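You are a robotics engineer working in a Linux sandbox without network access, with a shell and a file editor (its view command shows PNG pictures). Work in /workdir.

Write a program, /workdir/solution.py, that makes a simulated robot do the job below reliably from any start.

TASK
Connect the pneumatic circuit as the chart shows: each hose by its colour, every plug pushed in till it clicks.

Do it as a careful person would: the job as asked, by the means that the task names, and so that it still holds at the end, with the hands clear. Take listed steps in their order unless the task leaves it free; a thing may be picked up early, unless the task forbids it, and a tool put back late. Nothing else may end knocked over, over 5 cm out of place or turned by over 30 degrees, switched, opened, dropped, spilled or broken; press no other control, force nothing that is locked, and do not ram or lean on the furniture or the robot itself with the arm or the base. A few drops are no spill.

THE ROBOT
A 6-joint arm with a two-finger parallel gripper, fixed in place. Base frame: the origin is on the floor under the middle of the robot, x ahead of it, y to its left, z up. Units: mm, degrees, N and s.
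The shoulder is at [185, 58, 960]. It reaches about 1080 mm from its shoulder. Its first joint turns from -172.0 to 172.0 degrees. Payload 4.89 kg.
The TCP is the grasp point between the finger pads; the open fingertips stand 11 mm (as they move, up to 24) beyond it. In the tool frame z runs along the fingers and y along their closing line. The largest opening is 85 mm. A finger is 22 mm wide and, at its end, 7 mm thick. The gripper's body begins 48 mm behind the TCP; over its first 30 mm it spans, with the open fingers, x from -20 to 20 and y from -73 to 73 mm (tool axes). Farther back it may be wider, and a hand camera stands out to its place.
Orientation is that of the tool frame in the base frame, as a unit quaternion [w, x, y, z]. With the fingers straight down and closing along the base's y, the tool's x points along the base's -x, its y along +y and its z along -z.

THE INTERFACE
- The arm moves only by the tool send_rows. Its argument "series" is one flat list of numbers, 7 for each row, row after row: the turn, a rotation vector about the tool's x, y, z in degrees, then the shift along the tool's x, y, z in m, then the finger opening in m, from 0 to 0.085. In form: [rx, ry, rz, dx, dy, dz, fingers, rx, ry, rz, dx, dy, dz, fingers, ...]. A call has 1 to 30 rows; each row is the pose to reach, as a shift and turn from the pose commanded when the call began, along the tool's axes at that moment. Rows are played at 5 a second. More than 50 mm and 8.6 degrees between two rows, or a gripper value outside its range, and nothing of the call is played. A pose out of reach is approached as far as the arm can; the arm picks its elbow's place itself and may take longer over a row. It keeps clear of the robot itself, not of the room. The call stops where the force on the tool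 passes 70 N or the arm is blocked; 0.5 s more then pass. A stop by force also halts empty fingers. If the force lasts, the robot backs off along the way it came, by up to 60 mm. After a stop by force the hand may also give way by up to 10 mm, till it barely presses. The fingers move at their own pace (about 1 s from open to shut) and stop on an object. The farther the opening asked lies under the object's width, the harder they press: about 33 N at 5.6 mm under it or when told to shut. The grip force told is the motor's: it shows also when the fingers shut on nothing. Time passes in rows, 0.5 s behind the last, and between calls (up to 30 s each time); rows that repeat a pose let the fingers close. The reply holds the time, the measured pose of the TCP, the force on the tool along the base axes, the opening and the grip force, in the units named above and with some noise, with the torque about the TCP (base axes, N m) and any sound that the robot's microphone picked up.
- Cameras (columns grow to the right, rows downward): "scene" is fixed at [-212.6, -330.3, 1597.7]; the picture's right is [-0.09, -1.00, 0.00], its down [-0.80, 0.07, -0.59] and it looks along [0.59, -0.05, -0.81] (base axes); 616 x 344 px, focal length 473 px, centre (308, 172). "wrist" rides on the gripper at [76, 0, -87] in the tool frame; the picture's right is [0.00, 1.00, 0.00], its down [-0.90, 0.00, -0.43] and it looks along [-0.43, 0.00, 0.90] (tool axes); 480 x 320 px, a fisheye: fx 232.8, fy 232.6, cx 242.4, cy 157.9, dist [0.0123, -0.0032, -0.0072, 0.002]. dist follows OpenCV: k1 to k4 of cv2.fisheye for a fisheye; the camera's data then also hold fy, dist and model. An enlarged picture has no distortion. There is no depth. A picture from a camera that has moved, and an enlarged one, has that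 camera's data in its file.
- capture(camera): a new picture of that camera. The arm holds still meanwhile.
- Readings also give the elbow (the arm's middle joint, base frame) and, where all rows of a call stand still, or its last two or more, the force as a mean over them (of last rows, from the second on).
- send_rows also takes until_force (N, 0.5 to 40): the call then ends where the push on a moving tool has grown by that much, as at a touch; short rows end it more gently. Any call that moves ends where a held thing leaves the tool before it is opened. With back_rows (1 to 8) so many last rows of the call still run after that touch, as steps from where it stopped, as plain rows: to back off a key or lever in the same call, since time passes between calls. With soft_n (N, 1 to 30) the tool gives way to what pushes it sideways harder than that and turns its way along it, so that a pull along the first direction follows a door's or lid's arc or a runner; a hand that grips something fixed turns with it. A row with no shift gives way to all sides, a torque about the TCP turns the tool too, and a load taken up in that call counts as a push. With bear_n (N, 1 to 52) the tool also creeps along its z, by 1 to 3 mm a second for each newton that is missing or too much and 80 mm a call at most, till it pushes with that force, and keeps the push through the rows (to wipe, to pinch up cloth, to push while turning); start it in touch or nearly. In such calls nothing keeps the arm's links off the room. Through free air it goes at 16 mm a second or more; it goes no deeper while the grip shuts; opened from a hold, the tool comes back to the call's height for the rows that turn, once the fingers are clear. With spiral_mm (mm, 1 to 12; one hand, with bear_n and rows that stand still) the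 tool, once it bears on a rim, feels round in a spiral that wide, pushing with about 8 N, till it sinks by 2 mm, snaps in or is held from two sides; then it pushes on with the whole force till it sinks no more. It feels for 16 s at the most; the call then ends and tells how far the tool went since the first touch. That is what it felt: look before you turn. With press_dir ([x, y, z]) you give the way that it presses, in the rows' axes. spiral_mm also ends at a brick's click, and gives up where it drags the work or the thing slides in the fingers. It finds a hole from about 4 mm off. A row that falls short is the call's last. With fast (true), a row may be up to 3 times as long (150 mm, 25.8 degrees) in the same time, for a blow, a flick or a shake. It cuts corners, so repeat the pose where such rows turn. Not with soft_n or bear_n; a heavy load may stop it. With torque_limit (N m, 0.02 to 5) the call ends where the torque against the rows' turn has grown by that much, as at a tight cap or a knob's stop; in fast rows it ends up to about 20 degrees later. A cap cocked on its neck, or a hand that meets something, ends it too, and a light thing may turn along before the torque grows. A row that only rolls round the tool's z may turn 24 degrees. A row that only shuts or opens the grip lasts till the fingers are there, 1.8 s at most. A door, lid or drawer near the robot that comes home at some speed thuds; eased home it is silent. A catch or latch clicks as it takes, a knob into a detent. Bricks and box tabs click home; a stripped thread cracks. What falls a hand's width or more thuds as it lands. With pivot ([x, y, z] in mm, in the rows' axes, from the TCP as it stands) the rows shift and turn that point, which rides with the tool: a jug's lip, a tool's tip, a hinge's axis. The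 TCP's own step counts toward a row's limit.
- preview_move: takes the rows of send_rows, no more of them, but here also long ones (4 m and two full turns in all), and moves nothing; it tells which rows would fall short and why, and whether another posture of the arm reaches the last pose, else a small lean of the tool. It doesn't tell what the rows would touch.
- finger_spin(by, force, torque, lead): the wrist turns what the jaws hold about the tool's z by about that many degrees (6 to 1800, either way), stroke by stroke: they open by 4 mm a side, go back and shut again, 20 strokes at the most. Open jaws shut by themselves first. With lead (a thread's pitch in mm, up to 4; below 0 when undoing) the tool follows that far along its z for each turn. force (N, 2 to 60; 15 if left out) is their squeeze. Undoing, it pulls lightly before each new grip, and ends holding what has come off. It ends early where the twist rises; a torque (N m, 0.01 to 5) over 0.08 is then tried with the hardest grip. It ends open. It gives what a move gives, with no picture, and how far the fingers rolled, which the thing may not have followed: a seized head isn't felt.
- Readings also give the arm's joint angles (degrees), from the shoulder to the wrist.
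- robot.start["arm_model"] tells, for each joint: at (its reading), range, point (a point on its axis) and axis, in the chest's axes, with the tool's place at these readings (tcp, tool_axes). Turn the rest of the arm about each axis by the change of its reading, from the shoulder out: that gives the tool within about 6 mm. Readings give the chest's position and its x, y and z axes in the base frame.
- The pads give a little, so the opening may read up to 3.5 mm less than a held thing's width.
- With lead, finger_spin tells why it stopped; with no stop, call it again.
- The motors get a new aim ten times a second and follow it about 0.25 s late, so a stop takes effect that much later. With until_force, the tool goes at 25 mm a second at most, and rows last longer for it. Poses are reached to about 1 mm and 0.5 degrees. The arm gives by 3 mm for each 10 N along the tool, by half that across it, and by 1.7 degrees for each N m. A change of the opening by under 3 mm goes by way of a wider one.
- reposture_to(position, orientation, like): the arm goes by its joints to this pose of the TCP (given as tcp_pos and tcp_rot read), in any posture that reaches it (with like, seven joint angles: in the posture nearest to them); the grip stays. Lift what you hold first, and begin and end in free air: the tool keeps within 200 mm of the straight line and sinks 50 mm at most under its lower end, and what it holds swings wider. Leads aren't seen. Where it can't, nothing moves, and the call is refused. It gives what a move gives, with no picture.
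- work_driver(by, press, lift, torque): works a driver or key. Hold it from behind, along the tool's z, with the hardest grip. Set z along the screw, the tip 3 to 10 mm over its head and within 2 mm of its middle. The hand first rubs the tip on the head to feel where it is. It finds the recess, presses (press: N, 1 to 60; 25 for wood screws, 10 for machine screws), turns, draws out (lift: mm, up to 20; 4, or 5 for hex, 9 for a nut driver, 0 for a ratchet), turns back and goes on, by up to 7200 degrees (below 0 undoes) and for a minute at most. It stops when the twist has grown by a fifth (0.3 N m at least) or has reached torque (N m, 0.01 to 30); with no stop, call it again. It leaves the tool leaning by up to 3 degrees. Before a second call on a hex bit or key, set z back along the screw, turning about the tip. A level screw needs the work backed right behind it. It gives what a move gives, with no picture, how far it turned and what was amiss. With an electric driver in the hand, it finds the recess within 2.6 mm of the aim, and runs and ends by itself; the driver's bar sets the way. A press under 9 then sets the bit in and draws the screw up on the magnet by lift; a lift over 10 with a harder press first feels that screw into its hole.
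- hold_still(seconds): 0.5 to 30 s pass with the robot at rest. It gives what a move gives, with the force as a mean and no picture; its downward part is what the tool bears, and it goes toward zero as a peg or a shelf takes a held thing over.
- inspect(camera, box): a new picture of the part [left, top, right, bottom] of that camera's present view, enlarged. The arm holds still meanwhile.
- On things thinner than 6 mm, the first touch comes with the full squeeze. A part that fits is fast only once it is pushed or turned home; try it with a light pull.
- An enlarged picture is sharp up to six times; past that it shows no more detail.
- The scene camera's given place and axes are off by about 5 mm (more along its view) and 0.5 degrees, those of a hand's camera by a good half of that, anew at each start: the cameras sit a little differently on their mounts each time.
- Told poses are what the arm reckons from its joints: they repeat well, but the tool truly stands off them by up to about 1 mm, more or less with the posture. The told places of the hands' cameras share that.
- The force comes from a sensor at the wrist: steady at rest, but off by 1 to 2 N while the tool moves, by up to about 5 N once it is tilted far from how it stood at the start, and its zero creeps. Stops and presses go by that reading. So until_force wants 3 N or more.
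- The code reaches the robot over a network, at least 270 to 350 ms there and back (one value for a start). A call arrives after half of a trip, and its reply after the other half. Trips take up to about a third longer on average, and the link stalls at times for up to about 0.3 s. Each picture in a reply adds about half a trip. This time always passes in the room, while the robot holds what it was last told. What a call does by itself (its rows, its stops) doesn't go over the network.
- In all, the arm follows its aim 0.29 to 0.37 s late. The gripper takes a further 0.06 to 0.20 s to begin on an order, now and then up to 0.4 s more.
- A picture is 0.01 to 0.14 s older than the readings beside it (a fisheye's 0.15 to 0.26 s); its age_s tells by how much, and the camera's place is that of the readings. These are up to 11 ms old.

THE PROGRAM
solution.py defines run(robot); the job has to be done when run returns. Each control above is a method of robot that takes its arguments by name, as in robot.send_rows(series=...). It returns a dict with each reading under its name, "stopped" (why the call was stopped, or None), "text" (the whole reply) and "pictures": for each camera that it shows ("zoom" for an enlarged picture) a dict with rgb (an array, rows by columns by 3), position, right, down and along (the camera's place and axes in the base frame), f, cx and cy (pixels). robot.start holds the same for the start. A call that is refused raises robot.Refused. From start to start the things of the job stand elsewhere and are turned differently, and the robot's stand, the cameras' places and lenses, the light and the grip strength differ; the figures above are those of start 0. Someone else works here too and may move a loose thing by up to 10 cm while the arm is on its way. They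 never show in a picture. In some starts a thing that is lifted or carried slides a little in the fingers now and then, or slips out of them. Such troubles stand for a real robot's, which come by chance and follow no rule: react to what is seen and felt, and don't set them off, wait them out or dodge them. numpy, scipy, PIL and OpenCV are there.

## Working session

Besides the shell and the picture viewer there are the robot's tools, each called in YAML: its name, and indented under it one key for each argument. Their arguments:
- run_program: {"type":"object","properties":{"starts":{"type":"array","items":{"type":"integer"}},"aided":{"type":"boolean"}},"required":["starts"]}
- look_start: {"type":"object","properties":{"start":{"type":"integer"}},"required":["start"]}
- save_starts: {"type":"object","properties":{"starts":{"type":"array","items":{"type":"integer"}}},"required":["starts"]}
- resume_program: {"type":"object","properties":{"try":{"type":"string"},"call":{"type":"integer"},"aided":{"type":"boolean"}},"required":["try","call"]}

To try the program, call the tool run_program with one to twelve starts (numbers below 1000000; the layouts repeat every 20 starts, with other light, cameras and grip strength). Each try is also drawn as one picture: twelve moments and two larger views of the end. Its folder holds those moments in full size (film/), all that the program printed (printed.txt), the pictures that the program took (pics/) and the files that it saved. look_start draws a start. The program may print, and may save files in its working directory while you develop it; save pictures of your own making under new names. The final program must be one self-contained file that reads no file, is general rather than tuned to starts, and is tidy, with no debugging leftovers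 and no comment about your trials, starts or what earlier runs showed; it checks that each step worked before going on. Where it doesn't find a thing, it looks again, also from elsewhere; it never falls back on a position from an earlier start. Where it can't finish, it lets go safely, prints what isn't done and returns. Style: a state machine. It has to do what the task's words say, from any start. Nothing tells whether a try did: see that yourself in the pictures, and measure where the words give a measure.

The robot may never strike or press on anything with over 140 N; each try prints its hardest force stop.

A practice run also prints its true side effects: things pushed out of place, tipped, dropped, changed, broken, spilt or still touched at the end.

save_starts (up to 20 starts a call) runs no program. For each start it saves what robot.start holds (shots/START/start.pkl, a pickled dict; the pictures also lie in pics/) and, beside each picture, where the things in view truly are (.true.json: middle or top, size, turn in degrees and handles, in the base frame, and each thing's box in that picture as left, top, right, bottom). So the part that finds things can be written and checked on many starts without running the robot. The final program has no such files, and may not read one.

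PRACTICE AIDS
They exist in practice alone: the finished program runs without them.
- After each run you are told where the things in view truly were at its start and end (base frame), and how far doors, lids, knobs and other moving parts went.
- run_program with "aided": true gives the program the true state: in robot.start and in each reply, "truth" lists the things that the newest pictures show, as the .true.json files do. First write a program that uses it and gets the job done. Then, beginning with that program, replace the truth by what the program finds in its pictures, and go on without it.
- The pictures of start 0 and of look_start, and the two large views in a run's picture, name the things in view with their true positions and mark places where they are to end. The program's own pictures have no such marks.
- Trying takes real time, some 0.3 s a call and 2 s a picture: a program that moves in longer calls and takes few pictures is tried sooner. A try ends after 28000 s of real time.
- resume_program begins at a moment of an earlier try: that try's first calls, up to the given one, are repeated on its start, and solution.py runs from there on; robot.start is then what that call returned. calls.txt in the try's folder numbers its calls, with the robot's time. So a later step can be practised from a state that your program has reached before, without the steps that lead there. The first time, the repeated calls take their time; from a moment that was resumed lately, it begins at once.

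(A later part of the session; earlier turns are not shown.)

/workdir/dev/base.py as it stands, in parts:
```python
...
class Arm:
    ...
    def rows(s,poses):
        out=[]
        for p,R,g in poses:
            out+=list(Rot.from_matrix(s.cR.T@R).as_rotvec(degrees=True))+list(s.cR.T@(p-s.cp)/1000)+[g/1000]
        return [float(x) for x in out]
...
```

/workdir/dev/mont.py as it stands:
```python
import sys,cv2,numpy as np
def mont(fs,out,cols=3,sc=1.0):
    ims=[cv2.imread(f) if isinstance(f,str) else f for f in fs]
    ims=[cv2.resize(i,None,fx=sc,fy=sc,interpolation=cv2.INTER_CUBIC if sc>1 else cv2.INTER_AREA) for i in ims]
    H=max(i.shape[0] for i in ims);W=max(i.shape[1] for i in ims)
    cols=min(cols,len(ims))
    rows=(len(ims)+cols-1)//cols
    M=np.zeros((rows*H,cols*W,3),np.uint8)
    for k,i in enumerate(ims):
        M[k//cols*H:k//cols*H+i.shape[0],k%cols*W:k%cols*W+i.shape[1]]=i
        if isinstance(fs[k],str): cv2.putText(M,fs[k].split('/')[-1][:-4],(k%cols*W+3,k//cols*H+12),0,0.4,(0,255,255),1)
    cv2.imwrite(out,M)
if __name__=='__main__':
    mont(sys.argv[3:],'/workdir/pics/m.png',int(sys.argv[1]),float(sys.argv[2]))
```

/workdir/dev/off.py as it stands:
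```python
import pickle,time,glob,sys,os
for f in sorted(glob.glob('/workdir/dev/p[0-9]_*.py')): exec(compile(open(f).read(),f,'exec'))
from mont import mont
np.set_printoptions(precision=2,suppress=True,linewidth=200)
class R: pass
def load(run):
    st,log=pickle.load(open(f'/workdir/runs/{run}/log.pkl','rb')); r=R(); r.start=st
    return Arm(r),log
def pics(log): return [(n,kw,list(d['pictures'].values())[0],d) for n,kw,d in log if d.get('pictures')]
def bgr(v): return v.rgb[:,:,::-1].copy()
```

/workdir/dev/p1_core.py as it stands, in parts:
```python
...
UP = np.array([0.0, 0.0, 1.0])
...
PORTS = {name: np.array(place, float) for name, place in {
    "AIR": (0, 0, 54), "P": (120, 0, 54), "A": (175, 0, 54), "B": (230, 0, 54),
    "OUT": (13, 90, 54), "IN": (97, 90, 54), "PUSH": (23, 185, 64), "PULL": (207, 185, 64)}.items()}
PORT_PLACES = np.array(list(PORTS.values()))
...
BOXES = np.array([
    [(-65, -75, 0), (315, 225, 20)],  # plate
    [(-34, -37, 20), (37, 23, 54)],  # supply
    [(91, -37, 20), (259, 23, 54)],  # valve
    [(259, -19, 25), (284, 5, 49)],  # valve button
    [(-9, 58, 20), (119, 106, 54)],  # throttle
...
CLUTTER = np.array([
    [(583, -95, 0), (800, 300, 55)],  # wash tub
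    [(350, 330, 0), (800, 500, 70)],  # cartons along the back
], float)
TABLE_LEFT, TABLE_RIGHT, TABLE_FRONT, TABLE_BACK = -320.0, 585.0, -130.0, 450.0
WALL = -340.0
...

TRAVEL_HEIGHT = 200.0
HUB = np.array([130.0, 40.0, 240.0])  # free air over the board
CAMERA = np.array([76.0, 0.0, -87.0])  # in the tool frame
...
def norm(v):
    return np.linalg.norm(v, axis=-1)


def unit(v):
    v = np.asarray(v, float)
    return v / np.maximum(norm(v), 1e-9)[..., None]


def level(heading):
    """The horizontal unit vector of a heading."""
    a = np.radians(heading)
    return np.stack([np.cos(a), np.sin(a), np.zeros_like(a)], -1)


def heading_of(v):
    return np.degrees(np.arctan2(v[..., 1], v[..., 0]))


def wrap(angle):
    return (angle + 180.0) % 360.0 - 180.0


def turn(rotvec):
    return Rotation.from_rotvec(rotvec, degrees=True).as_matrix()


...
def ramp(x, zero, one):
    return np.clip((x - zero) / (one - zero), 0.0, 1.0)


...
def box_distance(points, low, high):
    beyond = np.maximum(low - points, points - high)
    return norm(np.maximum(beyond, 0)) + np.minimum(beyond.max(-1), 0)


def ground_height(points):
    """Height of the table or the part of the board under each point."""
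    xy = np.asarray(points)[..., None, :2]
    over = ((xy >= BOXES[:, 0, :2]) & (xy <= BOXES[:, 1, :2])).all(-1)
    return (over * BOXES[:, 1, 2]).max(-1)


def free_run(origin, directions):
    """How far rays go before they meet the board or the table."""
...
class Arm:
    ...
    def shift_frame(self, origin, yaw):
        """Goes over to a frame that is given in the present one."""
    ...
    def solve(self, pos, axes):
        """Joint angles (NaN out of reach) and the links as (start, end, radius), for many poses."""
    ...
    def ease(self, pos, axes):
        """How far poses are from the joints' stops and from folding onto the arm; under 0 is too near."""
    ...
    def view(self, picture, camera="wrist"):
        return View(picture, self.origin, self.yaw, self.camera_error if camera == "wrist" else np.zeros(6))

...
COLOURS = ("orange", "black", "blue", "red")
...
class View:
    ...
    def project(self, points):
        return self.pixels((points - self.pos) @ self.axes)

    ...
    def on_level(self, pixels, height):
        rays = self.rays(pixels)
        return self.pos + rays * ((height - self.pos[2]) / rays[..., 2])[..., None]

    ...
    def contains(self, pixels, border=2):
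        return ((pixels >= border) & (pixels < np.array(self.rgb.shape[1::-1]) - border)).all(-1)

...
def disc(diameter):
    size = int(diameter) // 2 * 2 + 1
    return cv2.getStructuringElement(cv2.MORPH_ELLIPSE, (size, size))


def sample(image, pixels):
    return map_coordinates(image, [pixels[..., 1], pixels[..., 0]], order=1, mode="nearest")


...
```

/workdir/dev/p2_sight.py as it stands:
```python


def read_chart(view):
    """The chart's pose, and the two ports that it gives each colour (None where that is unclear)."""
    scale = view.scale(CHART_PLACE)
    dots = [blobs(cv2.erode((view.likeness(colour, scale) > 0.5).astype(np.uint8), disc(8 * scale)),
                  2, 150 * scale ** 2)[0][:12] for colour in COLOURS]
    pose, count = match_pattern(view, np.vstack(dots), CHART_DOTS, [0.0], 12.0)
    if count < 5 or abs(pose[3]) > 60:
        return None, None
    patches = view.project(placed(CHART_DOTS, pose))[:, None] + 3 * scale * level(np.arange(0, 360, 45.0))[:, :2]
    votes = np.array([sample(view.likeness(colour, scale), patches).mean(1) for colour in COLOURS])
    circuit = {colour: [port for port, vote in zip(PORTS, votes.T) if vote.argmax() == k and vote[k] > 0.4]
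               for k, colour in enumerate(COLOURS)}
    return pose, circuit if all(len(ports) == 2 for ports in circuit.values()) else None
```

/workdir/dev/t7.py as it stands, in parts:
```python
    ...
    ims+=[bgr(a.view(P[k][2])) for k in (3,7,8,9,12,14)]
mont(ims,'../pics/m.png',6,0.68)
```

run_program:
  starts: [1,5,6,9,12,14]
  aided: true

```text
start 1: the program ran to its end; ended at 128 s after 172 calls; force stops 0; side effects: none; picture: runs/009_start1/film.png
truly, at the start (base frame, mm): red hose middle [246.0, -648.0, 743.0]; red hose plug middle [162.0, -580.0, 747.0], turned -115.0 degrees; red hose plug middle [141.0, -628.0, 747.0], turned -119.0 degrees; blue hose middle [828.0, -147.0, 743.0]; blue hose plug middle [748.0, -76.0, 747.0], turned -118.0 degrees; blue hose plug middle [724.0, -122.0, 747.0], turned -118.0 degrees; black hose middle [312.0, -665.0, 744.0]; black hose plug middle [314.0, -555.0, 747.0], turned -170.0 degrees; black hose plug middle [265.0, -571.0, 747.0], turned -164.0 degrees; orange hose middle [727.0, -279.0, 743.0]; orange hose plug middle [669.0, -188.0, 747.0], turned -134.0 degrees; orange hose plug middle [633.0, -226.0, 747.0], turned -134.0 degrees
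truly, at the end (base frame, mm): red hose middle [246.0, -648.0, 743.0]; red hose plug middle [162.0, -580.0, 747.0], turned -115.0 degrees; red hose plug middle [141.0, -628.0, 747.0], turned -119.0 degrees; blue hose middle [828.0, -147.0, 743.0]; blue hose plug middle [748.0, -76.0, 747.0], turned -118.0 degrees; blue hose plug middle [724.0, -122.0, 747.0], turned -118.0 degrees; black hose middle [312.0, -665.0, 744.0]; black hose plug middle [314.0, -555.0, 747.0], turned -170.0 degrees; black hose plug middle [265.0, -571.0, 747.0], turned -164.0 degrees; orange hose middle [727.0, -279.0, 743.0]; orange hose plug middle [669.0, -188.0, 747.0], turned -134.0 degrees; orange hose plug middle [633.0, -226.0, 747.0], turned -134.0 degrees; circuit chart middle [666.0, -663.0, 873.0], turned -129.0 degrees
4 True True

start 5: the program ran to its end; ended at 122 s after 173 calls; force stops 0; side effects: none; picture: runs/009_start5/film.png
truly, at the start (base frame, mm): red hose middle [369.0, -591.0, 743.0]; red hose plug middle [305.0, -505.0, 747.0], turned -129.0 degrees; red hose plug middle [272.0, -546.0, 747.0], turned -129.0 degrees; blue hose middle [821.0, -160.0, 743.0]; blue hose plug middle [748.0, -81.0, 747.0], turned -123.0 degrees; blue hose plug middle [719.0, -125.0, 747.0], turned -123.0 degrees; black hose middle [394.0, -468.0, 743.0]; black hose plug middle [314.0, -390.0, 747.0], turned -106.0 degrees; black hose plug middle [300.0, -440.0, 747.0], turned -106.0 degrees; orange hose middle [675.0, -101.0, 743.0]; orange hose plug middle [623.0, -12.0, 747.0], turned -145.0 degrees; orange hose plug middle [580.0, -42.0, 747.0], turned -145.0 degrees
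truly, at the end (base frame, mm): red hose middle [369.0, -591.0, 743.0]; red hose plug middle [305.0, -505.0, 747.0], turned -129.0 degrees; red hose plug middle [272.0, -546.0, 747.0], turned -129.0 degrees; blue hose middle [821.0, -160.0, 743.0]; blue hose plug middle [748.0, -81.0, 747.0], turned -123.0 degrees; blue hose plug middle [719.0, -125.0, 747.0], turned -123.0 degrees; black hose middle [394.0, -468.0, 743.0]; black hose plug middle [314.0, -390.0, 747.0], turned -106.0 degrees; black hose plug middle [300.0, -440.0, 747.0], turned -106.0 degrees; orange hose middle [675.0, -101.0, 743.0]; orange hose plug middle [623.0, -12.0, 747.0], turned -145.0 degrees; orange hose plug middle [580.0, -42.0, 747.0], turned -145.0 degrees
4 True True

start 6: the program ran to its end; ended at 120 s after 172 calls; force stops 0; side effects: none; picture: runs/009_start6/film.png
truly, at the start (base frame, mm): red hose middle [189.0, -637.0, 760.0]; red hose plug middle [84.0, -620.0, 747.0], turned 74.0 degrees; red hose plug middle [96.0, -671.0, 747.0], turned 107.0 degrees; blue hose middle [679.0, -158.0, 743.0]; blue hose plug middle [635.0, -60.0, 747.0], turned -142.0 degrees; blue hose plug middle [594.0, -92.0, 747.0], turned -142.0 degrees; black hose middle [208.0, -612.0, 765.0]; black hose plug middle [217.0, -504.0, 748.0], turned -39.0 degrees; black hose plug middle [179.0, -520.0, 747.0], turned -168.0 degrees; orange hose middle [640.0, -306.0, 743.0]; orange hose plug middle [599.0, -216.0, 747.0], turned -156.0 degrees; orange hose plug middle [552.0, -237.0, 747.0], turned -156.0 degrees
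truly, at the end (base frame, mm): red hose middle [189.0, -637.0, 760.0]; red hose plug middle [84.0, -620.0, 747.0], turned 74.0 degrees; red hose plug middle [96.0, -671.0, 747.0], turned 107.0 degrees; blue hose middle [679.0, -158.0, 743.0]; blue hose plug middle [635.0, -60.0, 747.0], turned -142.0 degrees; blue hose plug middle [594.0, -92.0, 747.0], turned -142.0 degrees; black hose middle [208.0, -612.0, 765.0]; black hose plug middle [217.0, -504.0, 748.0], turned -39.0 degrees; black hose plug middle [179.0, -520.0, 747.0], turned -168.0 degrees; orange hose middle [640.0, -306.0, 743.0]; orange hose plug middle [599.0, -216.0, 747.0], turned -156.0 degrees; orange hose plug middle [552.0, -237.0, 747.0], turned -156.0 degrees; circuit chart middle [584.0, -675.0, 873.0], turned -147.0 degrees
4 True True

start 9: the program ran to its end; ended at 135 s after 173 calls; force stops 0; side effects: none; picture: runs/009_start9/film.png
truly, at the start (base frame, mm): red hose middle [289.0, -595.0, 743.0]; red hose plug middle [193.0, -548.0, 747.0], turned -102.0 degrees; red hose plug middle [182.0, -598.0, 747.0], turned -102.0 degrees; blue hose middle [868.0, -150.0, 743.0]; blue hose plug middle [796.0, -69.0, 747.0], turned -125.0 degrees; blue hose plug middle [767.0, -112.0, 747.0], turned -125.0 degrees; black hose middle [404.0, -571.0, 743.0]; black hose plug middle [329.0, -494.0, 747.0], turned -121.0 degrees; black hose plug middle [302.0, -538.0, 747.0], turned -122.0 degrees; orange hose middle [693.0, -154.0, 743.0]; orange hose plug middle [655.0, -54.0, 747.0], turned -145.0 degrees; orange hose plug middle [612.0, -84.0, 747.0], turned -145.0 degrees; yellow cloth middle [100.0, -727.0, 757.0], its own corners [[224.0, -710.0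, 745.0], [105.0, -590.0, 745.0], [-21.0, -728.0, 745.0], [117.0, -846.0, 745.0]], 45% lying open; grey wash tub middle [165.0, -787.0, 762.0], turned -135.0 degrees
truly, at the end (base frame, mm): red hose middle [289.0, -595.0, 743.0]; red hose plug middle [193.0, -548.0, 747.0], turned -102.0 degrees; red hose plug middle [182.0, -598.0, 747.0], turned -102.0 degrees; blue hose middle [868.0, -150.0, 743.0]; blue hose plug middle [796.0, -69.0, 747.0], turned -125.0 degrees; blue hose plug middle [767.0, -112.0, 747.0], turned -125.0 degrees; black hose middle [404.0, -571.0, 743.0]; black hose plug middle [329.0, -494.0, 747.0], turned -121.0 degrees; black hose plug middle [302.0, -538.0, 747.0], turned -122.0 degrees; orange hose middle [693.0, -154.0, 743.0]; orange hose plug middle [655.0, -54.0, 747.0], turned -145.0 degrees; orange hose plug middle [612.0, -84.0, 747.0], turned -145.0 degrees
4 True True

start 12: the program ran to its end; ended at 124 s after 172 calls; force stops 0; side effects: none; picture: runs/009_start12/film.png
truly, at the start (base frame, mm): red hose middle [290.0, -554.0, 743.0]; red hose plug middle [209.0, -483.0, 747.0], turned -117.0 degrees; red hose plug middle [185.0, -529.0, 747.0], turned -117.0 degrees; blue hose middle [756.0, -179.0, 745.0]; blue hose plug middle [743.0, -75.0, 747.0], turned -161.0 degrees; blue hose plug middle [702.0, -85.0, 747.0], turned -163.0 degrees; black hose middle [383.0, -531.0, 743.0]; black hose plug middle [303.0, -454.0, 747.0], turned -108.0 degrees; black hose plug middle [287.0, -503.0, 747.0], turned -108.0 degrees; orange hose middle [748.0, -203.0, 745.0]; orange hose plug middle [668.0, -126.0, 747.0], turned -123.0 degrees; orange hose plug middle [644.0, -182.0, 747.0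], turned -117.0 degrees
truly, at the end (base frame, mm): red hose middle [290.0, -554.0, 743.0]; red hose plug middle [209.0, -483.0, 747.0], turned -117.0 degrees; red hose plug middle [185.0, -529.0, 747.0], turned -117.0 degrees; blue hose middle [756.0, -179.0, 745.0]; blue hose plug middle [743.0, -75.0, 747.0], turned -161.0 degrees; blue hose plug middle [702.0, -85.0, 747.0], turned -163.0 degrees; black hose middle [383.0, -531.0, 743.0]; black hose plug middle [303.0, -454.0, 747.0], turned -108.0 degrees; black hose plug middle [287.0, -503.0, 747.0], turned -108.0 degrees; orange hose middle [748.0, -203.0, 745.0]; orange hose plug middle [668.0, -126.0, 747.0], turned -123.0 degrees; orange hose plug middle [644.0, -182.0, 747.0], turned -117.0 degrees; circuit chart middle [731.0, -616.0, 873.0], turned -145.0 degrees
4 True True

start 14: the program ran to its end; ended at 138 s after 173 calls; force stops 0; side effects: none; picture: runs/009_start14/film.png
truly, at the start (base frame, mm): red hose middle [298.0, -649.0, 745.0]; red hose plug middle [222.0, -571.0, 747.0], turned -125.0 degrees; red hose plug middle [197.0, -616.0, 747.0], turned -121.0 degrees; blue hose middle [764.0, -355.0, 744.0]; blue hose plug middle [717.0, -262.0, 747.0], turned -145.0 degrees; black hose middle [346.0, -623.0, 745.0]; black hose plug middle [329.0, -526.0, 748.0], turned 2.0 degrees; black hose plug middle [268.0, -553.0, 747.0], turned 53.0 degrees; orange hose middle [719.0, -254.0, 743.0]; orange hose plug middle [674.0, -157.0, 747.0], turned -141.0 degrees; orange hose plug middle [634.0, -189.0, 747.0], turned -141.0 degrees
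truly, at the end (base frame, mm): red hose middle [298.0, -649.0, 745.0]; red hose plug middle [222.0, -571.0, 747.0], turned -125.0 degrees; red hose plug middle [197.0, -616.0, 747.0], turned -121.0 degrees; blue hose middle [764.0, -355.0, 744.0]; blue hose plug middle [717.0, -262.0, 747.0], turned -145.0 degrees; blue hose plug middle [674.0, -292.0, 747.0], turned -145.0 degrees; black hose middle [346.0, -623.0, 745.0]; black hose plug middle [329.0, -526.0, 748.0], turned 2.0 degrees; black hose plug middle [268.0, -553.0, 747.0], turned 53.0 degrees; orange hose middle [719.0, -254.0, 743.0]; orange hose plug middle [674.0, -157.0, 747.0], turned -141.0 degrees; orange hose plug middle [634.0, -189.0, 747.0], turned -141.0 degrees
4 True True
```

```bash
cd /workdir/dev; cat >> off.py <<'E'
def loadc(run):
    a,log=load(run); o,y,e=pickle.load(open(f'/workdir/runs/{run}/cal.pkl','rb'))[:3]; a.shift_frame(o,y); a.camera_error=e
    return a,log
def tob(a,p): return turn(-a.yaw*UP)@(np.array(p)-a.origin)
def tplugs(a,d): return [(t['name'].split()[0],tob(a,t['centre']),t['tilt'],wrap(t['yaw']+270-a.yaw)) for t in d.get('truth',[]) or [] if t['name'].endswith('plug')]
E
cat > t10.py <<'E'
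exec(open('off.py').read())
import collections,re
ims=[];rows=[]
for s in (1,5,6,9,12,14):
    a,log=loadc(f'009_start{s}'); print(s,a.origin,round(a.yaw,2),a.camera_error,a.shoulder)
    P=[p for p in pics(log) if p[1]['camera']=='wrist'][-26:]
    if s in (1,5,6): ims+=[bgr(a.view(P[k][2])) for k in (3,5,8,9,11)]
    for pos,A,t in pickle.load(open(f'../runs/009_start{s}/prev.pkl','rb')):
        rows.append((a,pos,A,t))
c=collections.Counter(re.sub(r'[-\d.]+','#',r[3])[:150] for r in rows)
for k,v in c.most_common(8): print(v,k)
mont(ims,'../pics/m.png',5,0.8)
E
python3 t10.py
```

```text
1 [ 541.44 -264.69  739.33] -134.93 [-2.14 -0.39 -2.56 -0.31 -0.07  0.15] [ 152.8  -527.91  220.67]
5 [ 574.93 -160.99  739.13] -134.52 [-0.57  0.73  3.65  0.2   0.18 -0.5 ] [ 246.37 -479.94  220.87]
6 [ 470.2  -264.91  740.81] -135.05 [ 0.73 -0.3   5.62 -0.28 -0.23 -0.2 ] [ 103.07 -477.36  219.09]
9 [ 579.96 -229.22  740.28] -135.55 [ 2.18 -0.13  4.18  0.51 -0.5   0.37] [ 210.72 -527.83  219.72]
12 [ 577.69 -231.44  740.54] -134.82 [ 1.46  0.77 -4.03 -0.07  0.   -0.45] [ 200.69 -530.27  219.46]
14 [ 576.57 -303.44  738.88] -134.91 [-2.49  1.6   1.63 -0.35  0.19  0.16] [ 149.82 -580.06  221.12]
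593 every row is in reach
95 would fall short: row # (row #: joint # at its end (# is at the shoulder); short by # mm and # degrees; another posture of the arm reaches the last po
19 would fall short: row # (row #: the arm would meet the robot's body; short by # mm and # degrees; no clear posture reaches the last pose from here; it
11 would fall short: row # (row #: joint # at its end (# is at the shoulder); short by # mm and # degrees; no clear posture reaches the last pose from he
2 would fall short: row # (row #: the arm would meet the robot's body; short by # mm and # degrees; another posture of the arm reaches the last pose)
```

View /workdir/pics/m.png

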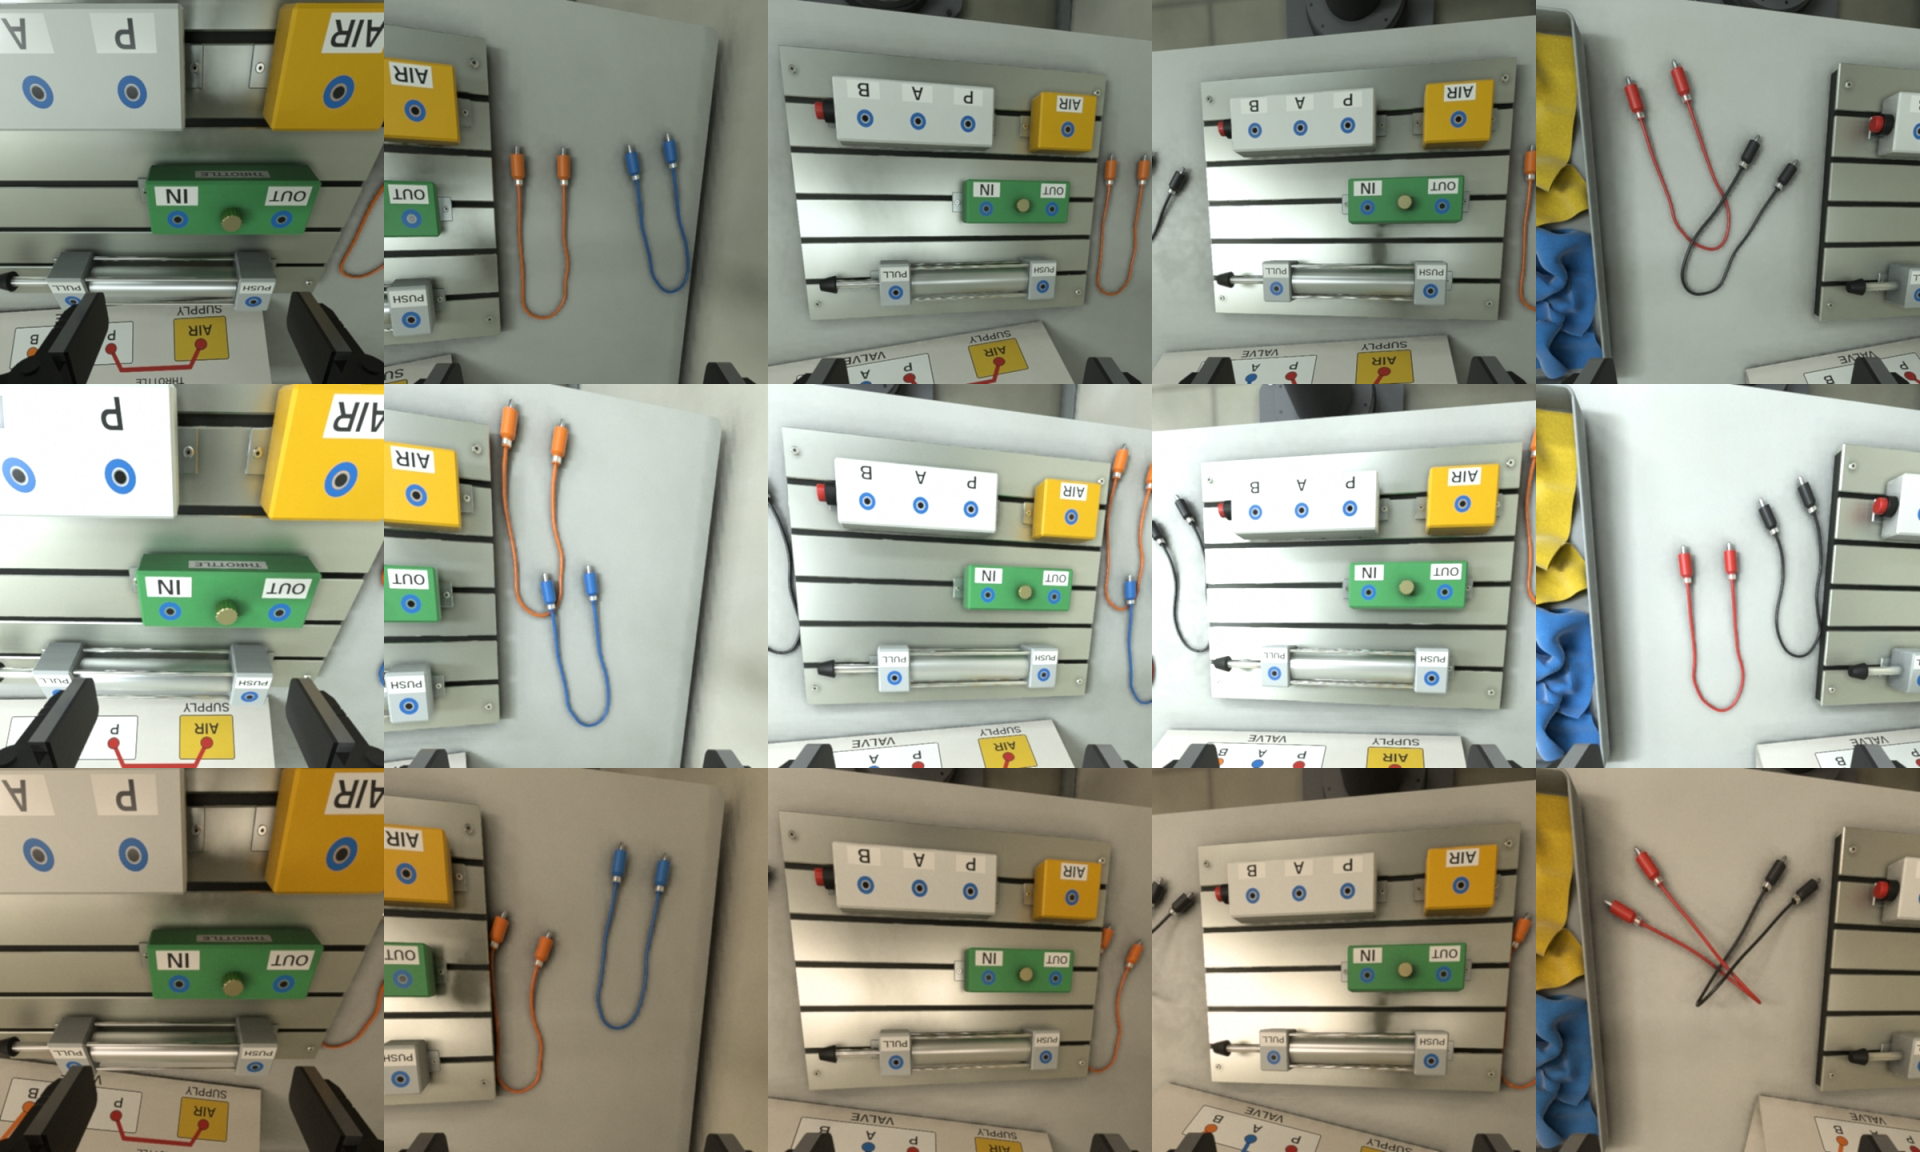

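```bash
cd /workdir/dev; cat > t10.py <<'E'
exec(open('off.py').read())
import collections,re
rows=[]
for s in (1,5,6,9,12,14):
    a,log=loadc(f'009_start{s}')
    for pos,A,t in pickle.load(open(f'../runs/009_start{s}/prev.pkl','rb')):
        j,L=a.solve(pos,A)
        up=np.linspace(*L['upper arm'][:2],30); fo=np.linspace(*L['forearm'][:2],30)
        g=[min(norm(np.linspace(*L[n][:2],8)[:,None]-up).ravel()) for n in('wrist 3','wrist 2','wrist 1')]
        g2=[min(norm(np.linspace(*L[n][:2],8)-a.shoulder)) for n in('wrist 3','wrist 2','wrist 1')]
        cam=pos+A@CAMERA
        k='ok' if t.startswith('every') else 'body' if 'body' in t else re.search(r'joint \d',t).group()
        rows.append((k,a.ease(pos,A),j,g,g2,min(norm(fo-cam)),re.search(r'short by.*?deg|$',t).group()))
print(collections.Counter(r[0] for r in rows))
np.set_printoptions(precision=0)
for r in rows:
    if r[0]=='body': print(round(float(r[1])),r[2],np.array(r[3]),np.array(r[4]),round(r[5]),r[6])
print('ok lowest')
ok=[r for r in rows if r[0]=='ok']
for r in sorted(ok,key=lambda r:-r[2][2])[:8]+sorted(ok,key=lambda r:r[1])[:8]: print(round(float(r[1])),r[2],np.array(r[3]),np.array(r[4]),round(r[5]))
print(a.limits)
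print([ (r[0],r[2]) for r in rows if r[0].startswith('joint') and r[0]!='joint 7'][:8])
E
python3 t10.py
```

```text
Counter({'ok': 593, 'joint 6': 106, 'body': 21})
5 [-68.  55. 149. 259.  85.  -4.] [148. 167. 201.] [265. 257. 220.] 207 short by 22.0 mm and 3.0 deg
-15 [-71.  63. 157. 275.  85.  -4.] [ 88. 105. 152.] [213. 212. 165.] 204 short by 36.0 mm and 5.0 deg
-9 [-103.   72.  158.  267.   46.  -43.] [103. 115. 146.] [218. 208. 159.] 248 short by 72.0 mm and 9.0 deg
-16 [-75.  16. 166. 215.  43. -49.] [152.  82.  95.] [231. 160. 105.] 255 short by 39.0 mm and 11.0 deg
-4 [-53.  22. 160. 213.  56. -43.] [180. 121. 133.] [262. 185. 144.] 237 short by 5.0 mm and 2.0 deg
-17 [-81.  57. 162. 264.  87.  -3.] [ 80. 100. 120.] [213. 186. 131.] 204 short by 98.0 mm and 10.0 deg
-3 [ -74.   15.  160.  218.  105. -164.] [170. 123. 133.] [267. 186. 145.] 235 short by 6.0 mm and 2.0 deg
22 [-64.  49. 139. 242.  88.  -2.] [216. 236. 260.] [338. 317. 291.] 204 short by 9.0 mm and 1.0 deg
-4 [-73.  38. 160. 204.  35. -83.] [201. 122. 136.] [268. 186. 148.] 274 short by 18.0 mm and 6.0 deg
17 [-118.  -12.  144.  127.   45.   82.] [314. 213. 232.] [362. 277. 257.] 308 short by 60.0 mm and 24.0 deg
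17 [-110.   27.  144.  184.   47.  109.] [299. 217. 232.] [372. 273. 257.] 318 short by 22.0 mm and 8.0 deg
-14 [-64.  27. 165. 227.  59. -37.] [133.  90. 100.] [230. 164. 110.] 232 short by 25.0 mm and 6.0 deg
-11 [-80.  68. 160. 265.  46. -42.] [ 97. 109. 136.] [214. 199. 148.] 248 short by 37.0 mm and 9.0 deg
-12 [-107.  -21.  162.  162.   49.  119.] [218.  98. 118.] [258. 174. 129.] 319 short by 28.0 mm and 15.0 deg
21 [-111.   -3.  140.  136.   35.  -91.] [352. 233. 253.] [395. 297. 283.] 278 short by 30.0 mm and 4.0 deg
-6 [-110.  -27.  160.  142.   46.  104.] [221. 116. 135.] [267. 188. 147.] 317 short by 8.0 mm and 4.0 deg
-7 [-65.  40. 160. 252. 111.  16.] [111. 130. 133.] [237. 192. 144.] 179 short by 12.0 mm and 2.0 deg
-3 [-49.  54. 154. 261. 103.   9.] [126. 144. 175.] [248. 232. 190.] 187 short by 4.0 mm and 1.0 deg
-2 [-45.  59. 152. 265.  97.   5.] [127. 146. 185.] [248. 242. 201.] 194 short by 13.0 mm and 2.0 deg
-12 [-85.  59. 157. 270.  76. -10.] [ 96. 114. 152.] [219. 212. 165.] 216 short by 40.0 mm and 5.0 deg
6 [-84.  61. 149. 260.  62. -22.] [152. 168. 204.] [264. 260. 223.] 232 short by 47.0 mm and 6.0 deg
ok lowest
1 [-83.  36. 158. 227.  57. -40.] [165. 137. 144.] [260. 196. 157.] 235
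2 [-74.  23. 158. 227.  56. -28.] [167. 138. 146.] [261. 197. 158.] 239
1 [ -66.   25.  158.  223.  112. -156.] [172. 138. 146.] [274. 197. 159.] 218
2 [-67.  31. 157. 208.  49. -60.] [205. 141. 153.] [282. 200. 166.] 248
2 [-92.  28. 157. 205.  38. -65.] [213. 141. 155.] [284. 201. 168.] 265
2 [-56.   3. 157. 196.  62. 148.] [221. 140. 155.] [291. 200. 168.] 311
2 [-97.   6. 156. 193.  56. 137.] [228. 141. 157.] [293. 202. 170.] 317
3 [-57.   0. 156. 196.  67. -25.] [223. 143. 158.] [294. 203. 171.] 224
-6 [-39.  42.  88. 110.  91. 178.] [482. 373. 392.] [660. 585. 587.] 267
-5 [-42.  35.  81.  70.  93. 177.] [468. 373. 392.] [612. 629. 623.] 265
-5 [ -76.   56.   38.   39.   86. -177.] [403. 380. 392.] [738. 779. 774.] 270
-5 [ -53.   45.   58.   48.   86. -177.] [423. 378. 392.] [678. 723. 716.] 270
-5 [-36.  36.  77.  68.  93. 177.] [465. 374. 392.] [627. 645. 640.] 265
-5 [-29.  58.  62.  65.  94. 177.] [461. 374. 392.] [697. 703. 701.] 263
-5 [ -45.   29.   74.   48.   85. -177.] [423. 377. 392.] [600. 665. 654.] 270
-5 [-22.  25.  90.  95.  91. 177.] [491. 372. 392.] [615. 578. 577.] 267
[[-170.  170.]
 [ -95.  112.]
 [   2.  164.]
 [ -66.  273.]
 [-170.  170.]
 [-175.  175.]]
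[('joint 6', array([-82.,  44., 119., 207.,  77., 167.])), ('joint 6', array([-65.,  17., 110., 108.,  91., 177.])), ('joint 6', array([-75.,  23.,  80.,  83.,  95., 167.])), ('joint 6', array([-66.,  19.,  85.,  84.,  91., 179.])), ('joint 6', array([-63.,   6., 110.,  96.,  91., 176.])), ('joint 6', array([-81.,  13., 147., 202.,  72., 161.])), ('joint 6', array([ -57.,   19.,  142.,  205.,   91., -179.])), ('joint 6', array([-71.,  30.,  86.,  97.,  96., 163.]))]
```

```bash
cd /workdir/dev; cat >> p2_sight.py <<'E'


# ---------------------------------------------------------------- hoses and plugs

@dataclass(eq=False)
class Plug:
    """A plug by the middle of its body and the direction of its tip."""
    centre: np.ndarray
    axis: np.ndarray
    colour: str = ""
    score: float = 0.0

    @staticmethod
    def seated_in(port):
        return Plug(PORTS[port] + PLUG_FACE * UP, -UP)

    def at(self, along):
        return self.centre + np.multiply.outer(along, self.axis)

    def distance(self, points):
        along = np.clip((points - self.centre) @ self.axis, -15, 11)
        return norm(points - self.at(along)) - PLUG_RADIUS


def plug_probes():
    """Places (along, across) in a plug's outline, weighted by whether its colour belongs there."""
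    groups = [(1.0, (-10, -5, 0, 5, 9), (-5, 0, 5)), (0.3, (-23, -26, -29), (0,)),
              (-0.7, (-10, -5, 0, 5, 9), (-9.5, 9.5)), (-0.3, (16,), (-5.5, 5.5)),
              (-0.3, (-19,), (-6.5, 6.5)), (-0.3, (19, 23, 26, 29), (0,))]
    return np.array([(a, b, weight / len(along) / len(across)) for weight, along, across in groups
                     for a in along for b in across]).T


def plug_scores(views, maps, centres, axes):
    """How well plugs at these places would fit the pictures; about 1 is a good fit."""
    along, across, weights = plug_probes()
    scores = []
    for view, likeness in zip(views, maps):
        side = unit(np.cross(axes, centres - view.pos))
        points = centres[..., None, :] + along[:, None] * axes[..., None, :] + across[:, None] * side[..., None, :]
        scores.append(sample(likeness, view.project(points)) @ weights)
    return np.mean(scores, 0)


def plug_outline(view, centre, axis):
    """Pixels on a plug's outline, and the steps in the picture that lead 1 mm outward from them."""
    sight = unit(centre - view.pos)
    side = unit(np.cross(axis, sight))
    onward = unit(np.cross(sight, side))
    rim = np.cross(axis, side)
    rim *= np.sign(rim @ onward)
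    points, outward = [], []
    for out in (side, -side):
        for along, radius in [(-9, 7), (-6, 7), (-3, 7), (0, 7), (3, 7), (6, 7), (9, 7), (-23.5, 2)]:
            points.append(along * axis + radius * out)
            outward.append(out)
        points.append(-12.5 * axis + 5.9 * out)
        outward.append(unit(out - 0.8 * onward))
        for across in (4.0, 5.2):
            points.append(PLUG_FACE * axis + across * out + np.sqrt(PLUG_RADIUS ** 2 - across ** 2) * rim)
            outward.append(onward)
    points = centre + np.array(points)
    pixels = view.project(points)
    return pixels, view.project(points + outward) - pixels


def refine_plug(views, maps, centre, axis):
    """Moves a plug's outline onto the edges of its colour."""
    for span in (3.0, 2.0, 1.5):
        steps = np.linspace(-span, span, 21)
        edges = []
        for view, likeness in zip(views, maps):
            pixels, outward = plug_outline(view, centre, axis)
            falls = np.maximum(0, -np.gradient(sample(likeness, pixels + steps[:, None, None] * outward), axis=0))
            offsets = steps @ falls ** 2 / ((falls ** 2).sum(0) + 1e-6)
            weights = ramp(falls.sum(0), 0.15, 0.5)
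            edges.append((pixels + offsets[:, None] * outward, outward * (weights / norm(outward) ** 2)[:, None]))

        def misfit(x):
            parts = [((plug_outline(view, centre + x[:3], unit(axis + x[3:]))[0] - found) * normals).sum(1)
                     for view, (found, normals) in zip(views, edges)]
            return np.r_[np.concatenate(parts), 0.05 * x[:3], x[3:]]

        x = least_squares(misfit, np.zeros(6), loss="soft_l1", f_scale=0.5, max_nfev=4).x
        centre, axis = centre + x[:3], unit(axis + x[3:])
    return centre, axis


def hose_points(views, maps, scale):
    """Points on the middle lines of what all views show in one colour, and the radius there."""
    radii = [cv2.distanceTransform((m > 0.5).astype(np.uint8), cv2.DIST_L2, 5) / scale for m in maps]
    ridges = [0.7 * cv2.GaussianBlur(m, (0, 0), scale) + 0.3 * cv2.GaussianBlur(m, (0, 0), 4 * scale) for m in maps]
    crest = (radii[0] > 0.9) & (radii[0] < 11) & (radii[0] + 0.75 / scale > cv2.dilate(radii[0], disc(3)))
    pixels = np.argwhere(crest)[:, ::-1]
    pixels = pixels[np.unique(pixels // (2 * scale), axis=0, return_index=True)[1]]
    points = views[0].on_level(pixels, np.arange(-9, 170, 1.5)[:, None])
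    seen = [view.project(points) for view in views]
    match = np.min([sample(ridge, at) * view.contains(at) for view, ridge, at in zip(views, ridges, seen)][1:], 0)
    rays = views[0].rays(pixels)
    above = free_run(views[0].pos, rays) - norm(points - views[0].pos)
    worth = np.minimum(match, 1.1 * sample(ridges[0], pixels)) + 0.2 * match + 0.25 * (above < 16) - 2 * (above < -6)
    best = worth.argmax(0), np.arange(len(pixels))
    radius = np.median([sample(r, at[best]) for r, at in zip(radii, seen)], 0)
    good = match[best] > 0.4
    return points[best][good], radius[good]


def is_fixture(points, colour):
    """Which of the points of a colour belong to the bench and not to a hose."""
    x, y, z = points.T
    fixed = (x < WALL) | (x > TABLE_RIGHT - 3) | (y < TABLE_FRONT - 5) | (box_distance(points, *CLUTTER[1]) < 0)
    if colour == "blue":
        offsets = points[:, None] - PORT_PLACES
        fixed |= ((norm(offsets[..., :2]) < 11) & (offsets[..., 2] < 5)).any(1)
    if colour == "red":
        fixed |= box_distance(points, *BOXES[3]) < 3
    if colour == "orange":
        fixed |= box_distance(points, *BOXES[1]) < 2
    if colour == "black":
        fixed |= np.min([box_distance(points, *box) for box in BOXES], 0) < 4
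    return fixed


def find_hose(views, colour, target):
    """Points along the hose of a colour, and its plugs, as far as all the views show them."""
    scale = views[0].scale(target)
    maps = [view.likeness(colour, scale) for view in views]
    points, radius = hose_points(views, maps, scale)
    loose = ~is_fixture(points, colour)
    points, radius = points[loose], radius[loose]
    seeds = points[radius > 4.2][np.argsort(-radius[radius > 4.2])]
    directions = np.array([-UP] + [unit(level(heading) + np.tan(np.radians(rise)) * UP)
                                   for heading in np.arange(0, 360, 12.0) for rise in (-65, -40, -20, 0, 25)])
    plugs = []
    for _ in range(10):
        if len(seeds) == 0:
            break
        centres = seeds[0] + np.arange(-8, 9, 4.0)[:, None, None] * directions
        scores = plug_scores(views, maps, centres, directions)
        shift, k = np.unravel_index(scores.argmax(), scores.shape)
        keep = norm(seeds - seeds[0]) > 8
        if scores.max() > 0.45:
            centre, axis = refine_plug(views, maps, centres[shift, k], directions[k])
            plug = Plug(centre, axis, colour, plug_scores(views, maps, centre, axis))
            if plug.score > 0.6 and not is_fixture(centre[None], colour)[0]:
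                plugs.append(plug)
                keep &= plug.distance(seeds) > 2
        seeds = seeds[keep]
    crowded = cKDTree(points).query_ball_point(points, 8.0, return_length=True) >= 4
    return points[crowded], distinct(plugs)


def distinct(plugs):
    """The plugs without those that overlap a better fit, the best first."""
    kept = []
    for plug in sorted(plugs, key=lambda plug: -plug.score):
        if all(other.distance(plug.centre) > 4 for other in kept):
            kept.append(plug)
    return kept
E
python3 - <<'E'
s=open('/workdir/dev/p1_core.py').read()
s=s.replace('''TRAVEL_HEIGHT''','''# Hoses and plugs; places along a plug are counted from the middle of its body toward its tip.
HOSE_LENGTH = 340.0
PLUG_RADIUS, PLUG_FACE, PLUG_TIP, PLUG_TAIL = 7.0, 11.0, 21.0, -21.0

TRAVEL_HEIGHT''',1)
open('/workdir/dev/p1_core.py','w').write(s)
E
cat >> off.py <<'E'
CB=dict(red=(255,0,255),blue=(255,255,0),orange=(0,255,0),black=(0,255,255))
def draw(im,v,c,pts,plugs):
    for p,z in zip(v.project(pts),pts[:,2]-ground_height(pts)): cv2.circle(im,tuple(p.round().astype(int)),0 if z<12 else 1,CB[c],-1)
    for pl in plugs:
        a,b=v.project(pl.at(np.array([-21,21.]))).round().astype(int); cv2.arrowedLine(im,tuple(a),tuple(b),(255,255,255),1,tipLength=.25); cv2.putText(im,'%.2f'%pl.score,tuple(b),0,.4,(0,0,255))
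E
cat > t11.py <<'E'
exec(open('off.py').read())
ims=[]
for s in (1,5,6,9,12,14):
    a,log=loadc(f'009_start{s}')
    P=[p for p in pics(log) if p[1]['camera']=='wrist'][-21:]
    T={(c,tuple(p)):(c,p,t,h) for x in P for c,p,t,h in tplugs(a,x[3])}.values()
    print('start',s)
    for g in range(7):
        vs=[a.view(p[2]) for p in P[3*g:3*g+3]]; tg=vs[0].on_level(np.array([240,240.]),20); im=bgr(vs[0]); t0=time.time(); o=[]
        for c in COLOURS:
            pts,pl=find_hose(vs,c,tg); draw(im,vs[0],c,pts,pl)
            for q in pl:
                t=min(T,key=lambda t:norm(t[1]-q.centre)); e=q.centre-t[1]
                o.append('%s %.2f e%.1f z%.1f h%.0f t%.0f'%(c[:3],q.score,norm(e[:2]),q.centre[2],wrap(heading_of(q.axis)-t[3]),np.degrees(np.arcsin(q.axis[2]))))
        print(' ',g,'%.1fs'%(time.time()-t0),' | '.join(o))
        if s in (5,6,12) and g<5: ims.append(im)
mont(ims,'../pics/m.png',5,0.83)
E
python3 t11.py
```

```text
start 1
  0 1.1s ora 1.29 e1.3 z7.4 h1 t-3 | ora 1.29 e1.7 z8.3 h1 t-2 | bla 0.60 e94.5 z5.7 h-35 t-16 | bla 0.60 e75.5 z6.4 h-32 t-12 | blu 1.29 e1.2 z7.5 h-0 t-2 | blu 1.29 e1.4 z7.7 h1 t-1
  1 0.6s ora 1.06 e1.7 z7.7 h-1 t-4 | red 0.69 e306.5 z41.9 h-160 t-70 | red 0.69 e307.5 z50.8 h166 t-61
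  2 0.9s bla 1.16 e1.7 z3.6 h-1 t-9 | bla 1.15 e2.1 z4.0 h-0 t-3 | bla 0.66 e148.6 z61.8 h-57 t53 | red 1.27 e1.8 z6.0 h1 t-3 | red 1.27 e1.5 z5.9 h1 t-2
  3 1.0s red 1.29 e1.7 z6.7 h0 t-1 | red 1.28 e1.9 z6.6 h0 t-1
  4 1.0s blu 1.30 e1.3 z6.0 h0 t-2 | blu 1.30 e1.4 z6.0 h-0 t-3
  5 1.2s bla 1.06 e2.3 z5.1 h-0 t2 | bla 1.03 e2.6 z-2.5 h-3 t-18 | bla 0.81 e0.8 z10.0 h-7 t28
  6 1.4s ora 1.30 e1.5 z8.1 h1 t-0 | ora 1.30 e1.8 z8.1 h1 t-0
start 5
  0 0.8s ora 1.30 e1.8 z5.7 h0 t1 | ora 1.29 e1.6 z5.2 h-1 t7 | bla 0.88 e33.3 z6.1 h7 t6 | blu 1.28 e1.2 z6.1 h-0 t-7 | blu 1.26 e1.0 z5.9 h1 t-8
  1 0.4s red 0.91 e365.7 z55.3 h-5 t-2
  2 0.4s red 1.26 e1.9 z5.8 h1 t-2 | red 1.25 e1.3 z5.5 h1 t-3
  3 1.0s red 1.28 e1.7 z7.1 h1 t-2 | red 1.26 e2.5 z7.2 h0 t-2
  4 1.1s blu 1.30 e2.0 z6.1 h-1 t-3 | blu 1.30 e1.4 z6.1 h0 t-4
  5 1.0s red 1.20 e1.6 z6.6 h1 t-2
  6 1.1s ora 1.30 e1.4 z7.1 h1 t-1 | ora 1.30 e2.1 z7.4 h1 t-0 | bla 0.61 e30.5 z15.9 h6 t18
start 6
  0 0.8s ora 1.28 e1.9 z6.3 h0 t-1 | ora 0.90 e2.0 z9.5 h7 t3 | blu 1.29 e1.8 z5.8 h-0 t-2 | blu 1.28 e2.0 z5.6 h-0 t-3
  1 0.6s ora 0.97 e1.6 z7.8 h18 t28 | red 0.85 e359.4 z50.7 h-96 t25
  2 0.8s bla 1.15 e1.4 z4.5 h-147 t-9 | bla 1.15 e1.8 z2.7 h0 t-7 | red 1.28 e2.1 z3.8 h-172 t-4 | red 1.27 e2.1 z3.8 h180 t2
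  3 1.2s red 1.29 e1.3 z4.8 h179 t-1 | red 1.27 e2.0 z4.4 h-173 t-1
  4 1.0s blu 1.29 e1.1 z5.1 h-0 t-2 | blu 1.27 e1.0 z6.9 h2 t7
  5 1.1s bla 1.20 e1.0 z5.8 h-147 t-7 | bla 1.08 e2.4 z-1.9 h-1 t-7
  6 1.1s ora 1.30 e1.4 z6.1 h-0 t-3 | ora 1.25 e1.6 z6.8 h0 t0
start 9
  0 0.8s ora 1.30 e3.7 z7.3 h-0 t8 | ora 1.30 e2.9 z7.6 h1 t8 | bla 0.65 e114.3 z6.3 h-23 t-2 | blu 1.29 e1.7 z7.1 h-1 t-4 | blu 1.29 e2.0 z7.3 h-2 t-4
  1 0.3s 
  2 0.8s bla 1.10 e2.3 z4.4 h-0 t-4 | red 1.30 e2.0 z5.7 h0 t-1 | red 1.30 e3.1 z5.7 h-0 t-0
  3 1.1s red 1.30 e2.6 z6.9 h-1 t-0 | red 1.30 e1.8 z6.7 h-1 t-0
  4 1.1s blu 1.30 e2.1 z8.5 h1 t5 | blu 1.30 e1.9 z8.4 h0 t5
  5 1.0s 
  6 1.0s ora 1.30 e2.3 z5.7 h-0 t-0 | ora 1.30 e1.8 z5.9 h-0 t-0
start 12
  0 1.1s ora 1.30 e1.5 z7.0 h1 t0 | ora 1.28 e1.7 z8.7 h1 t3 | bla 0.78 e22.1 z17.7 h171 t5 | bla 0.63 e118.9 z5.9 h13 t-9 | blu 1.30 e1.6 z5.8 h0 t-1 | blu 1.29 e1.0 z6.0 h2 t3
  1 0.6s ora 1.28 e2.1 z9.0 h2 t3 | ora 0.78 e341.9 z46.5 h-84 t-82 | blu 0.70 e377.4 z53.3 h-44 t45
  2 0.6s bla 0.63 e133.1 z12.5 h-19 t-6 | red 1.28 e1.5 z5.6 h-1 t-6 | red 1.28 e2.1 z5.5 h0 t-6
  3 1.0s red 1.30 e1.8 z6.4 h0 t1 | red 1.28 e1.3 z6.4 h-0 t-1
  4 1.1s ora 1.30 e1.8 z6.0 h1 t-4 | blu 1.30 e2.1 z5.4 h0 t-5 | blu 1.29 e1.2 z6.1 h1 t3
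  5 1.0s bla 0.97 e2.4 z-0.0 h-3 t-13 | red 0.98 e3.9 z10.6 h164 t-12
  6 1.1s ora 1.30 e1.5 z6.5 h1 t4 | ora 1.09 e1.4 z5.2 h-1 t-7 | bla 0.63 e17.8 z-3.8 h46 t-88 | bla 0.62 e21.7 z15.0 h168 t33
start 14
  0 1.0s ora 1.30 e1.9 z8.7 h1 t4 | ora 1.30 e2.2 z8.7 h-0 t4 | bla 0.73 e33.0 z18.1 h2 t2 | bla 0.67 e176.7 z-1.1 h36 t27 | bla 0.62 e25.1 z15.6 h-162 t-1 | blu 1.27 e2.9 z9.0 h-1 t-4 | blu 1.24 e2.1 z11.0 h0 t-3
  1 0.5s bla 0.98 e9.8 z6.6 h-7 t-27 | blu 0.86 e5.4 z6.1 h-23 t-42
  2 0.8s bla 0.84 e3.6 z9.2 h177 t41 | bla 0.78 e11.0 z16.1 h-179 t31 | bla 0.71 e3.4 z-6.3 h-177 t18 | bla 0.64 e8.0 z-3.2 h-14 t-59 | bla 0.60 e11.4 z3.7 h-39 t-40 | red 1.29 e1.9 z7.4 h0 t-2 | red 1.29 e2.0 z7.3 h1 t-1
  3 1.0s red 1.30 e1.9 z8.6 h-0 t3 | red 1.25 e2.1 z7.8 h-0 t-4
  4 1.0s bla 0.70 e18.8 z14.9 h2 t7 | blu 1.29 e1.9 z9.2 h1 t-4 | blu 1.29 e2.8 z8.4 h-0 t-4
  5 1.1s bla 0.65 e7.7 z-3.4 h-46 t18 | bla 0.62 e3.4 z13.9 h179 t14 | red 1.28 e1.4 z8.6 h-0 t2
  6 1.0s ora 1.30 e2.3 z7.9 h-0 t-2 | ora 1.30 e1.9 z7.7 h-1 t-3
```

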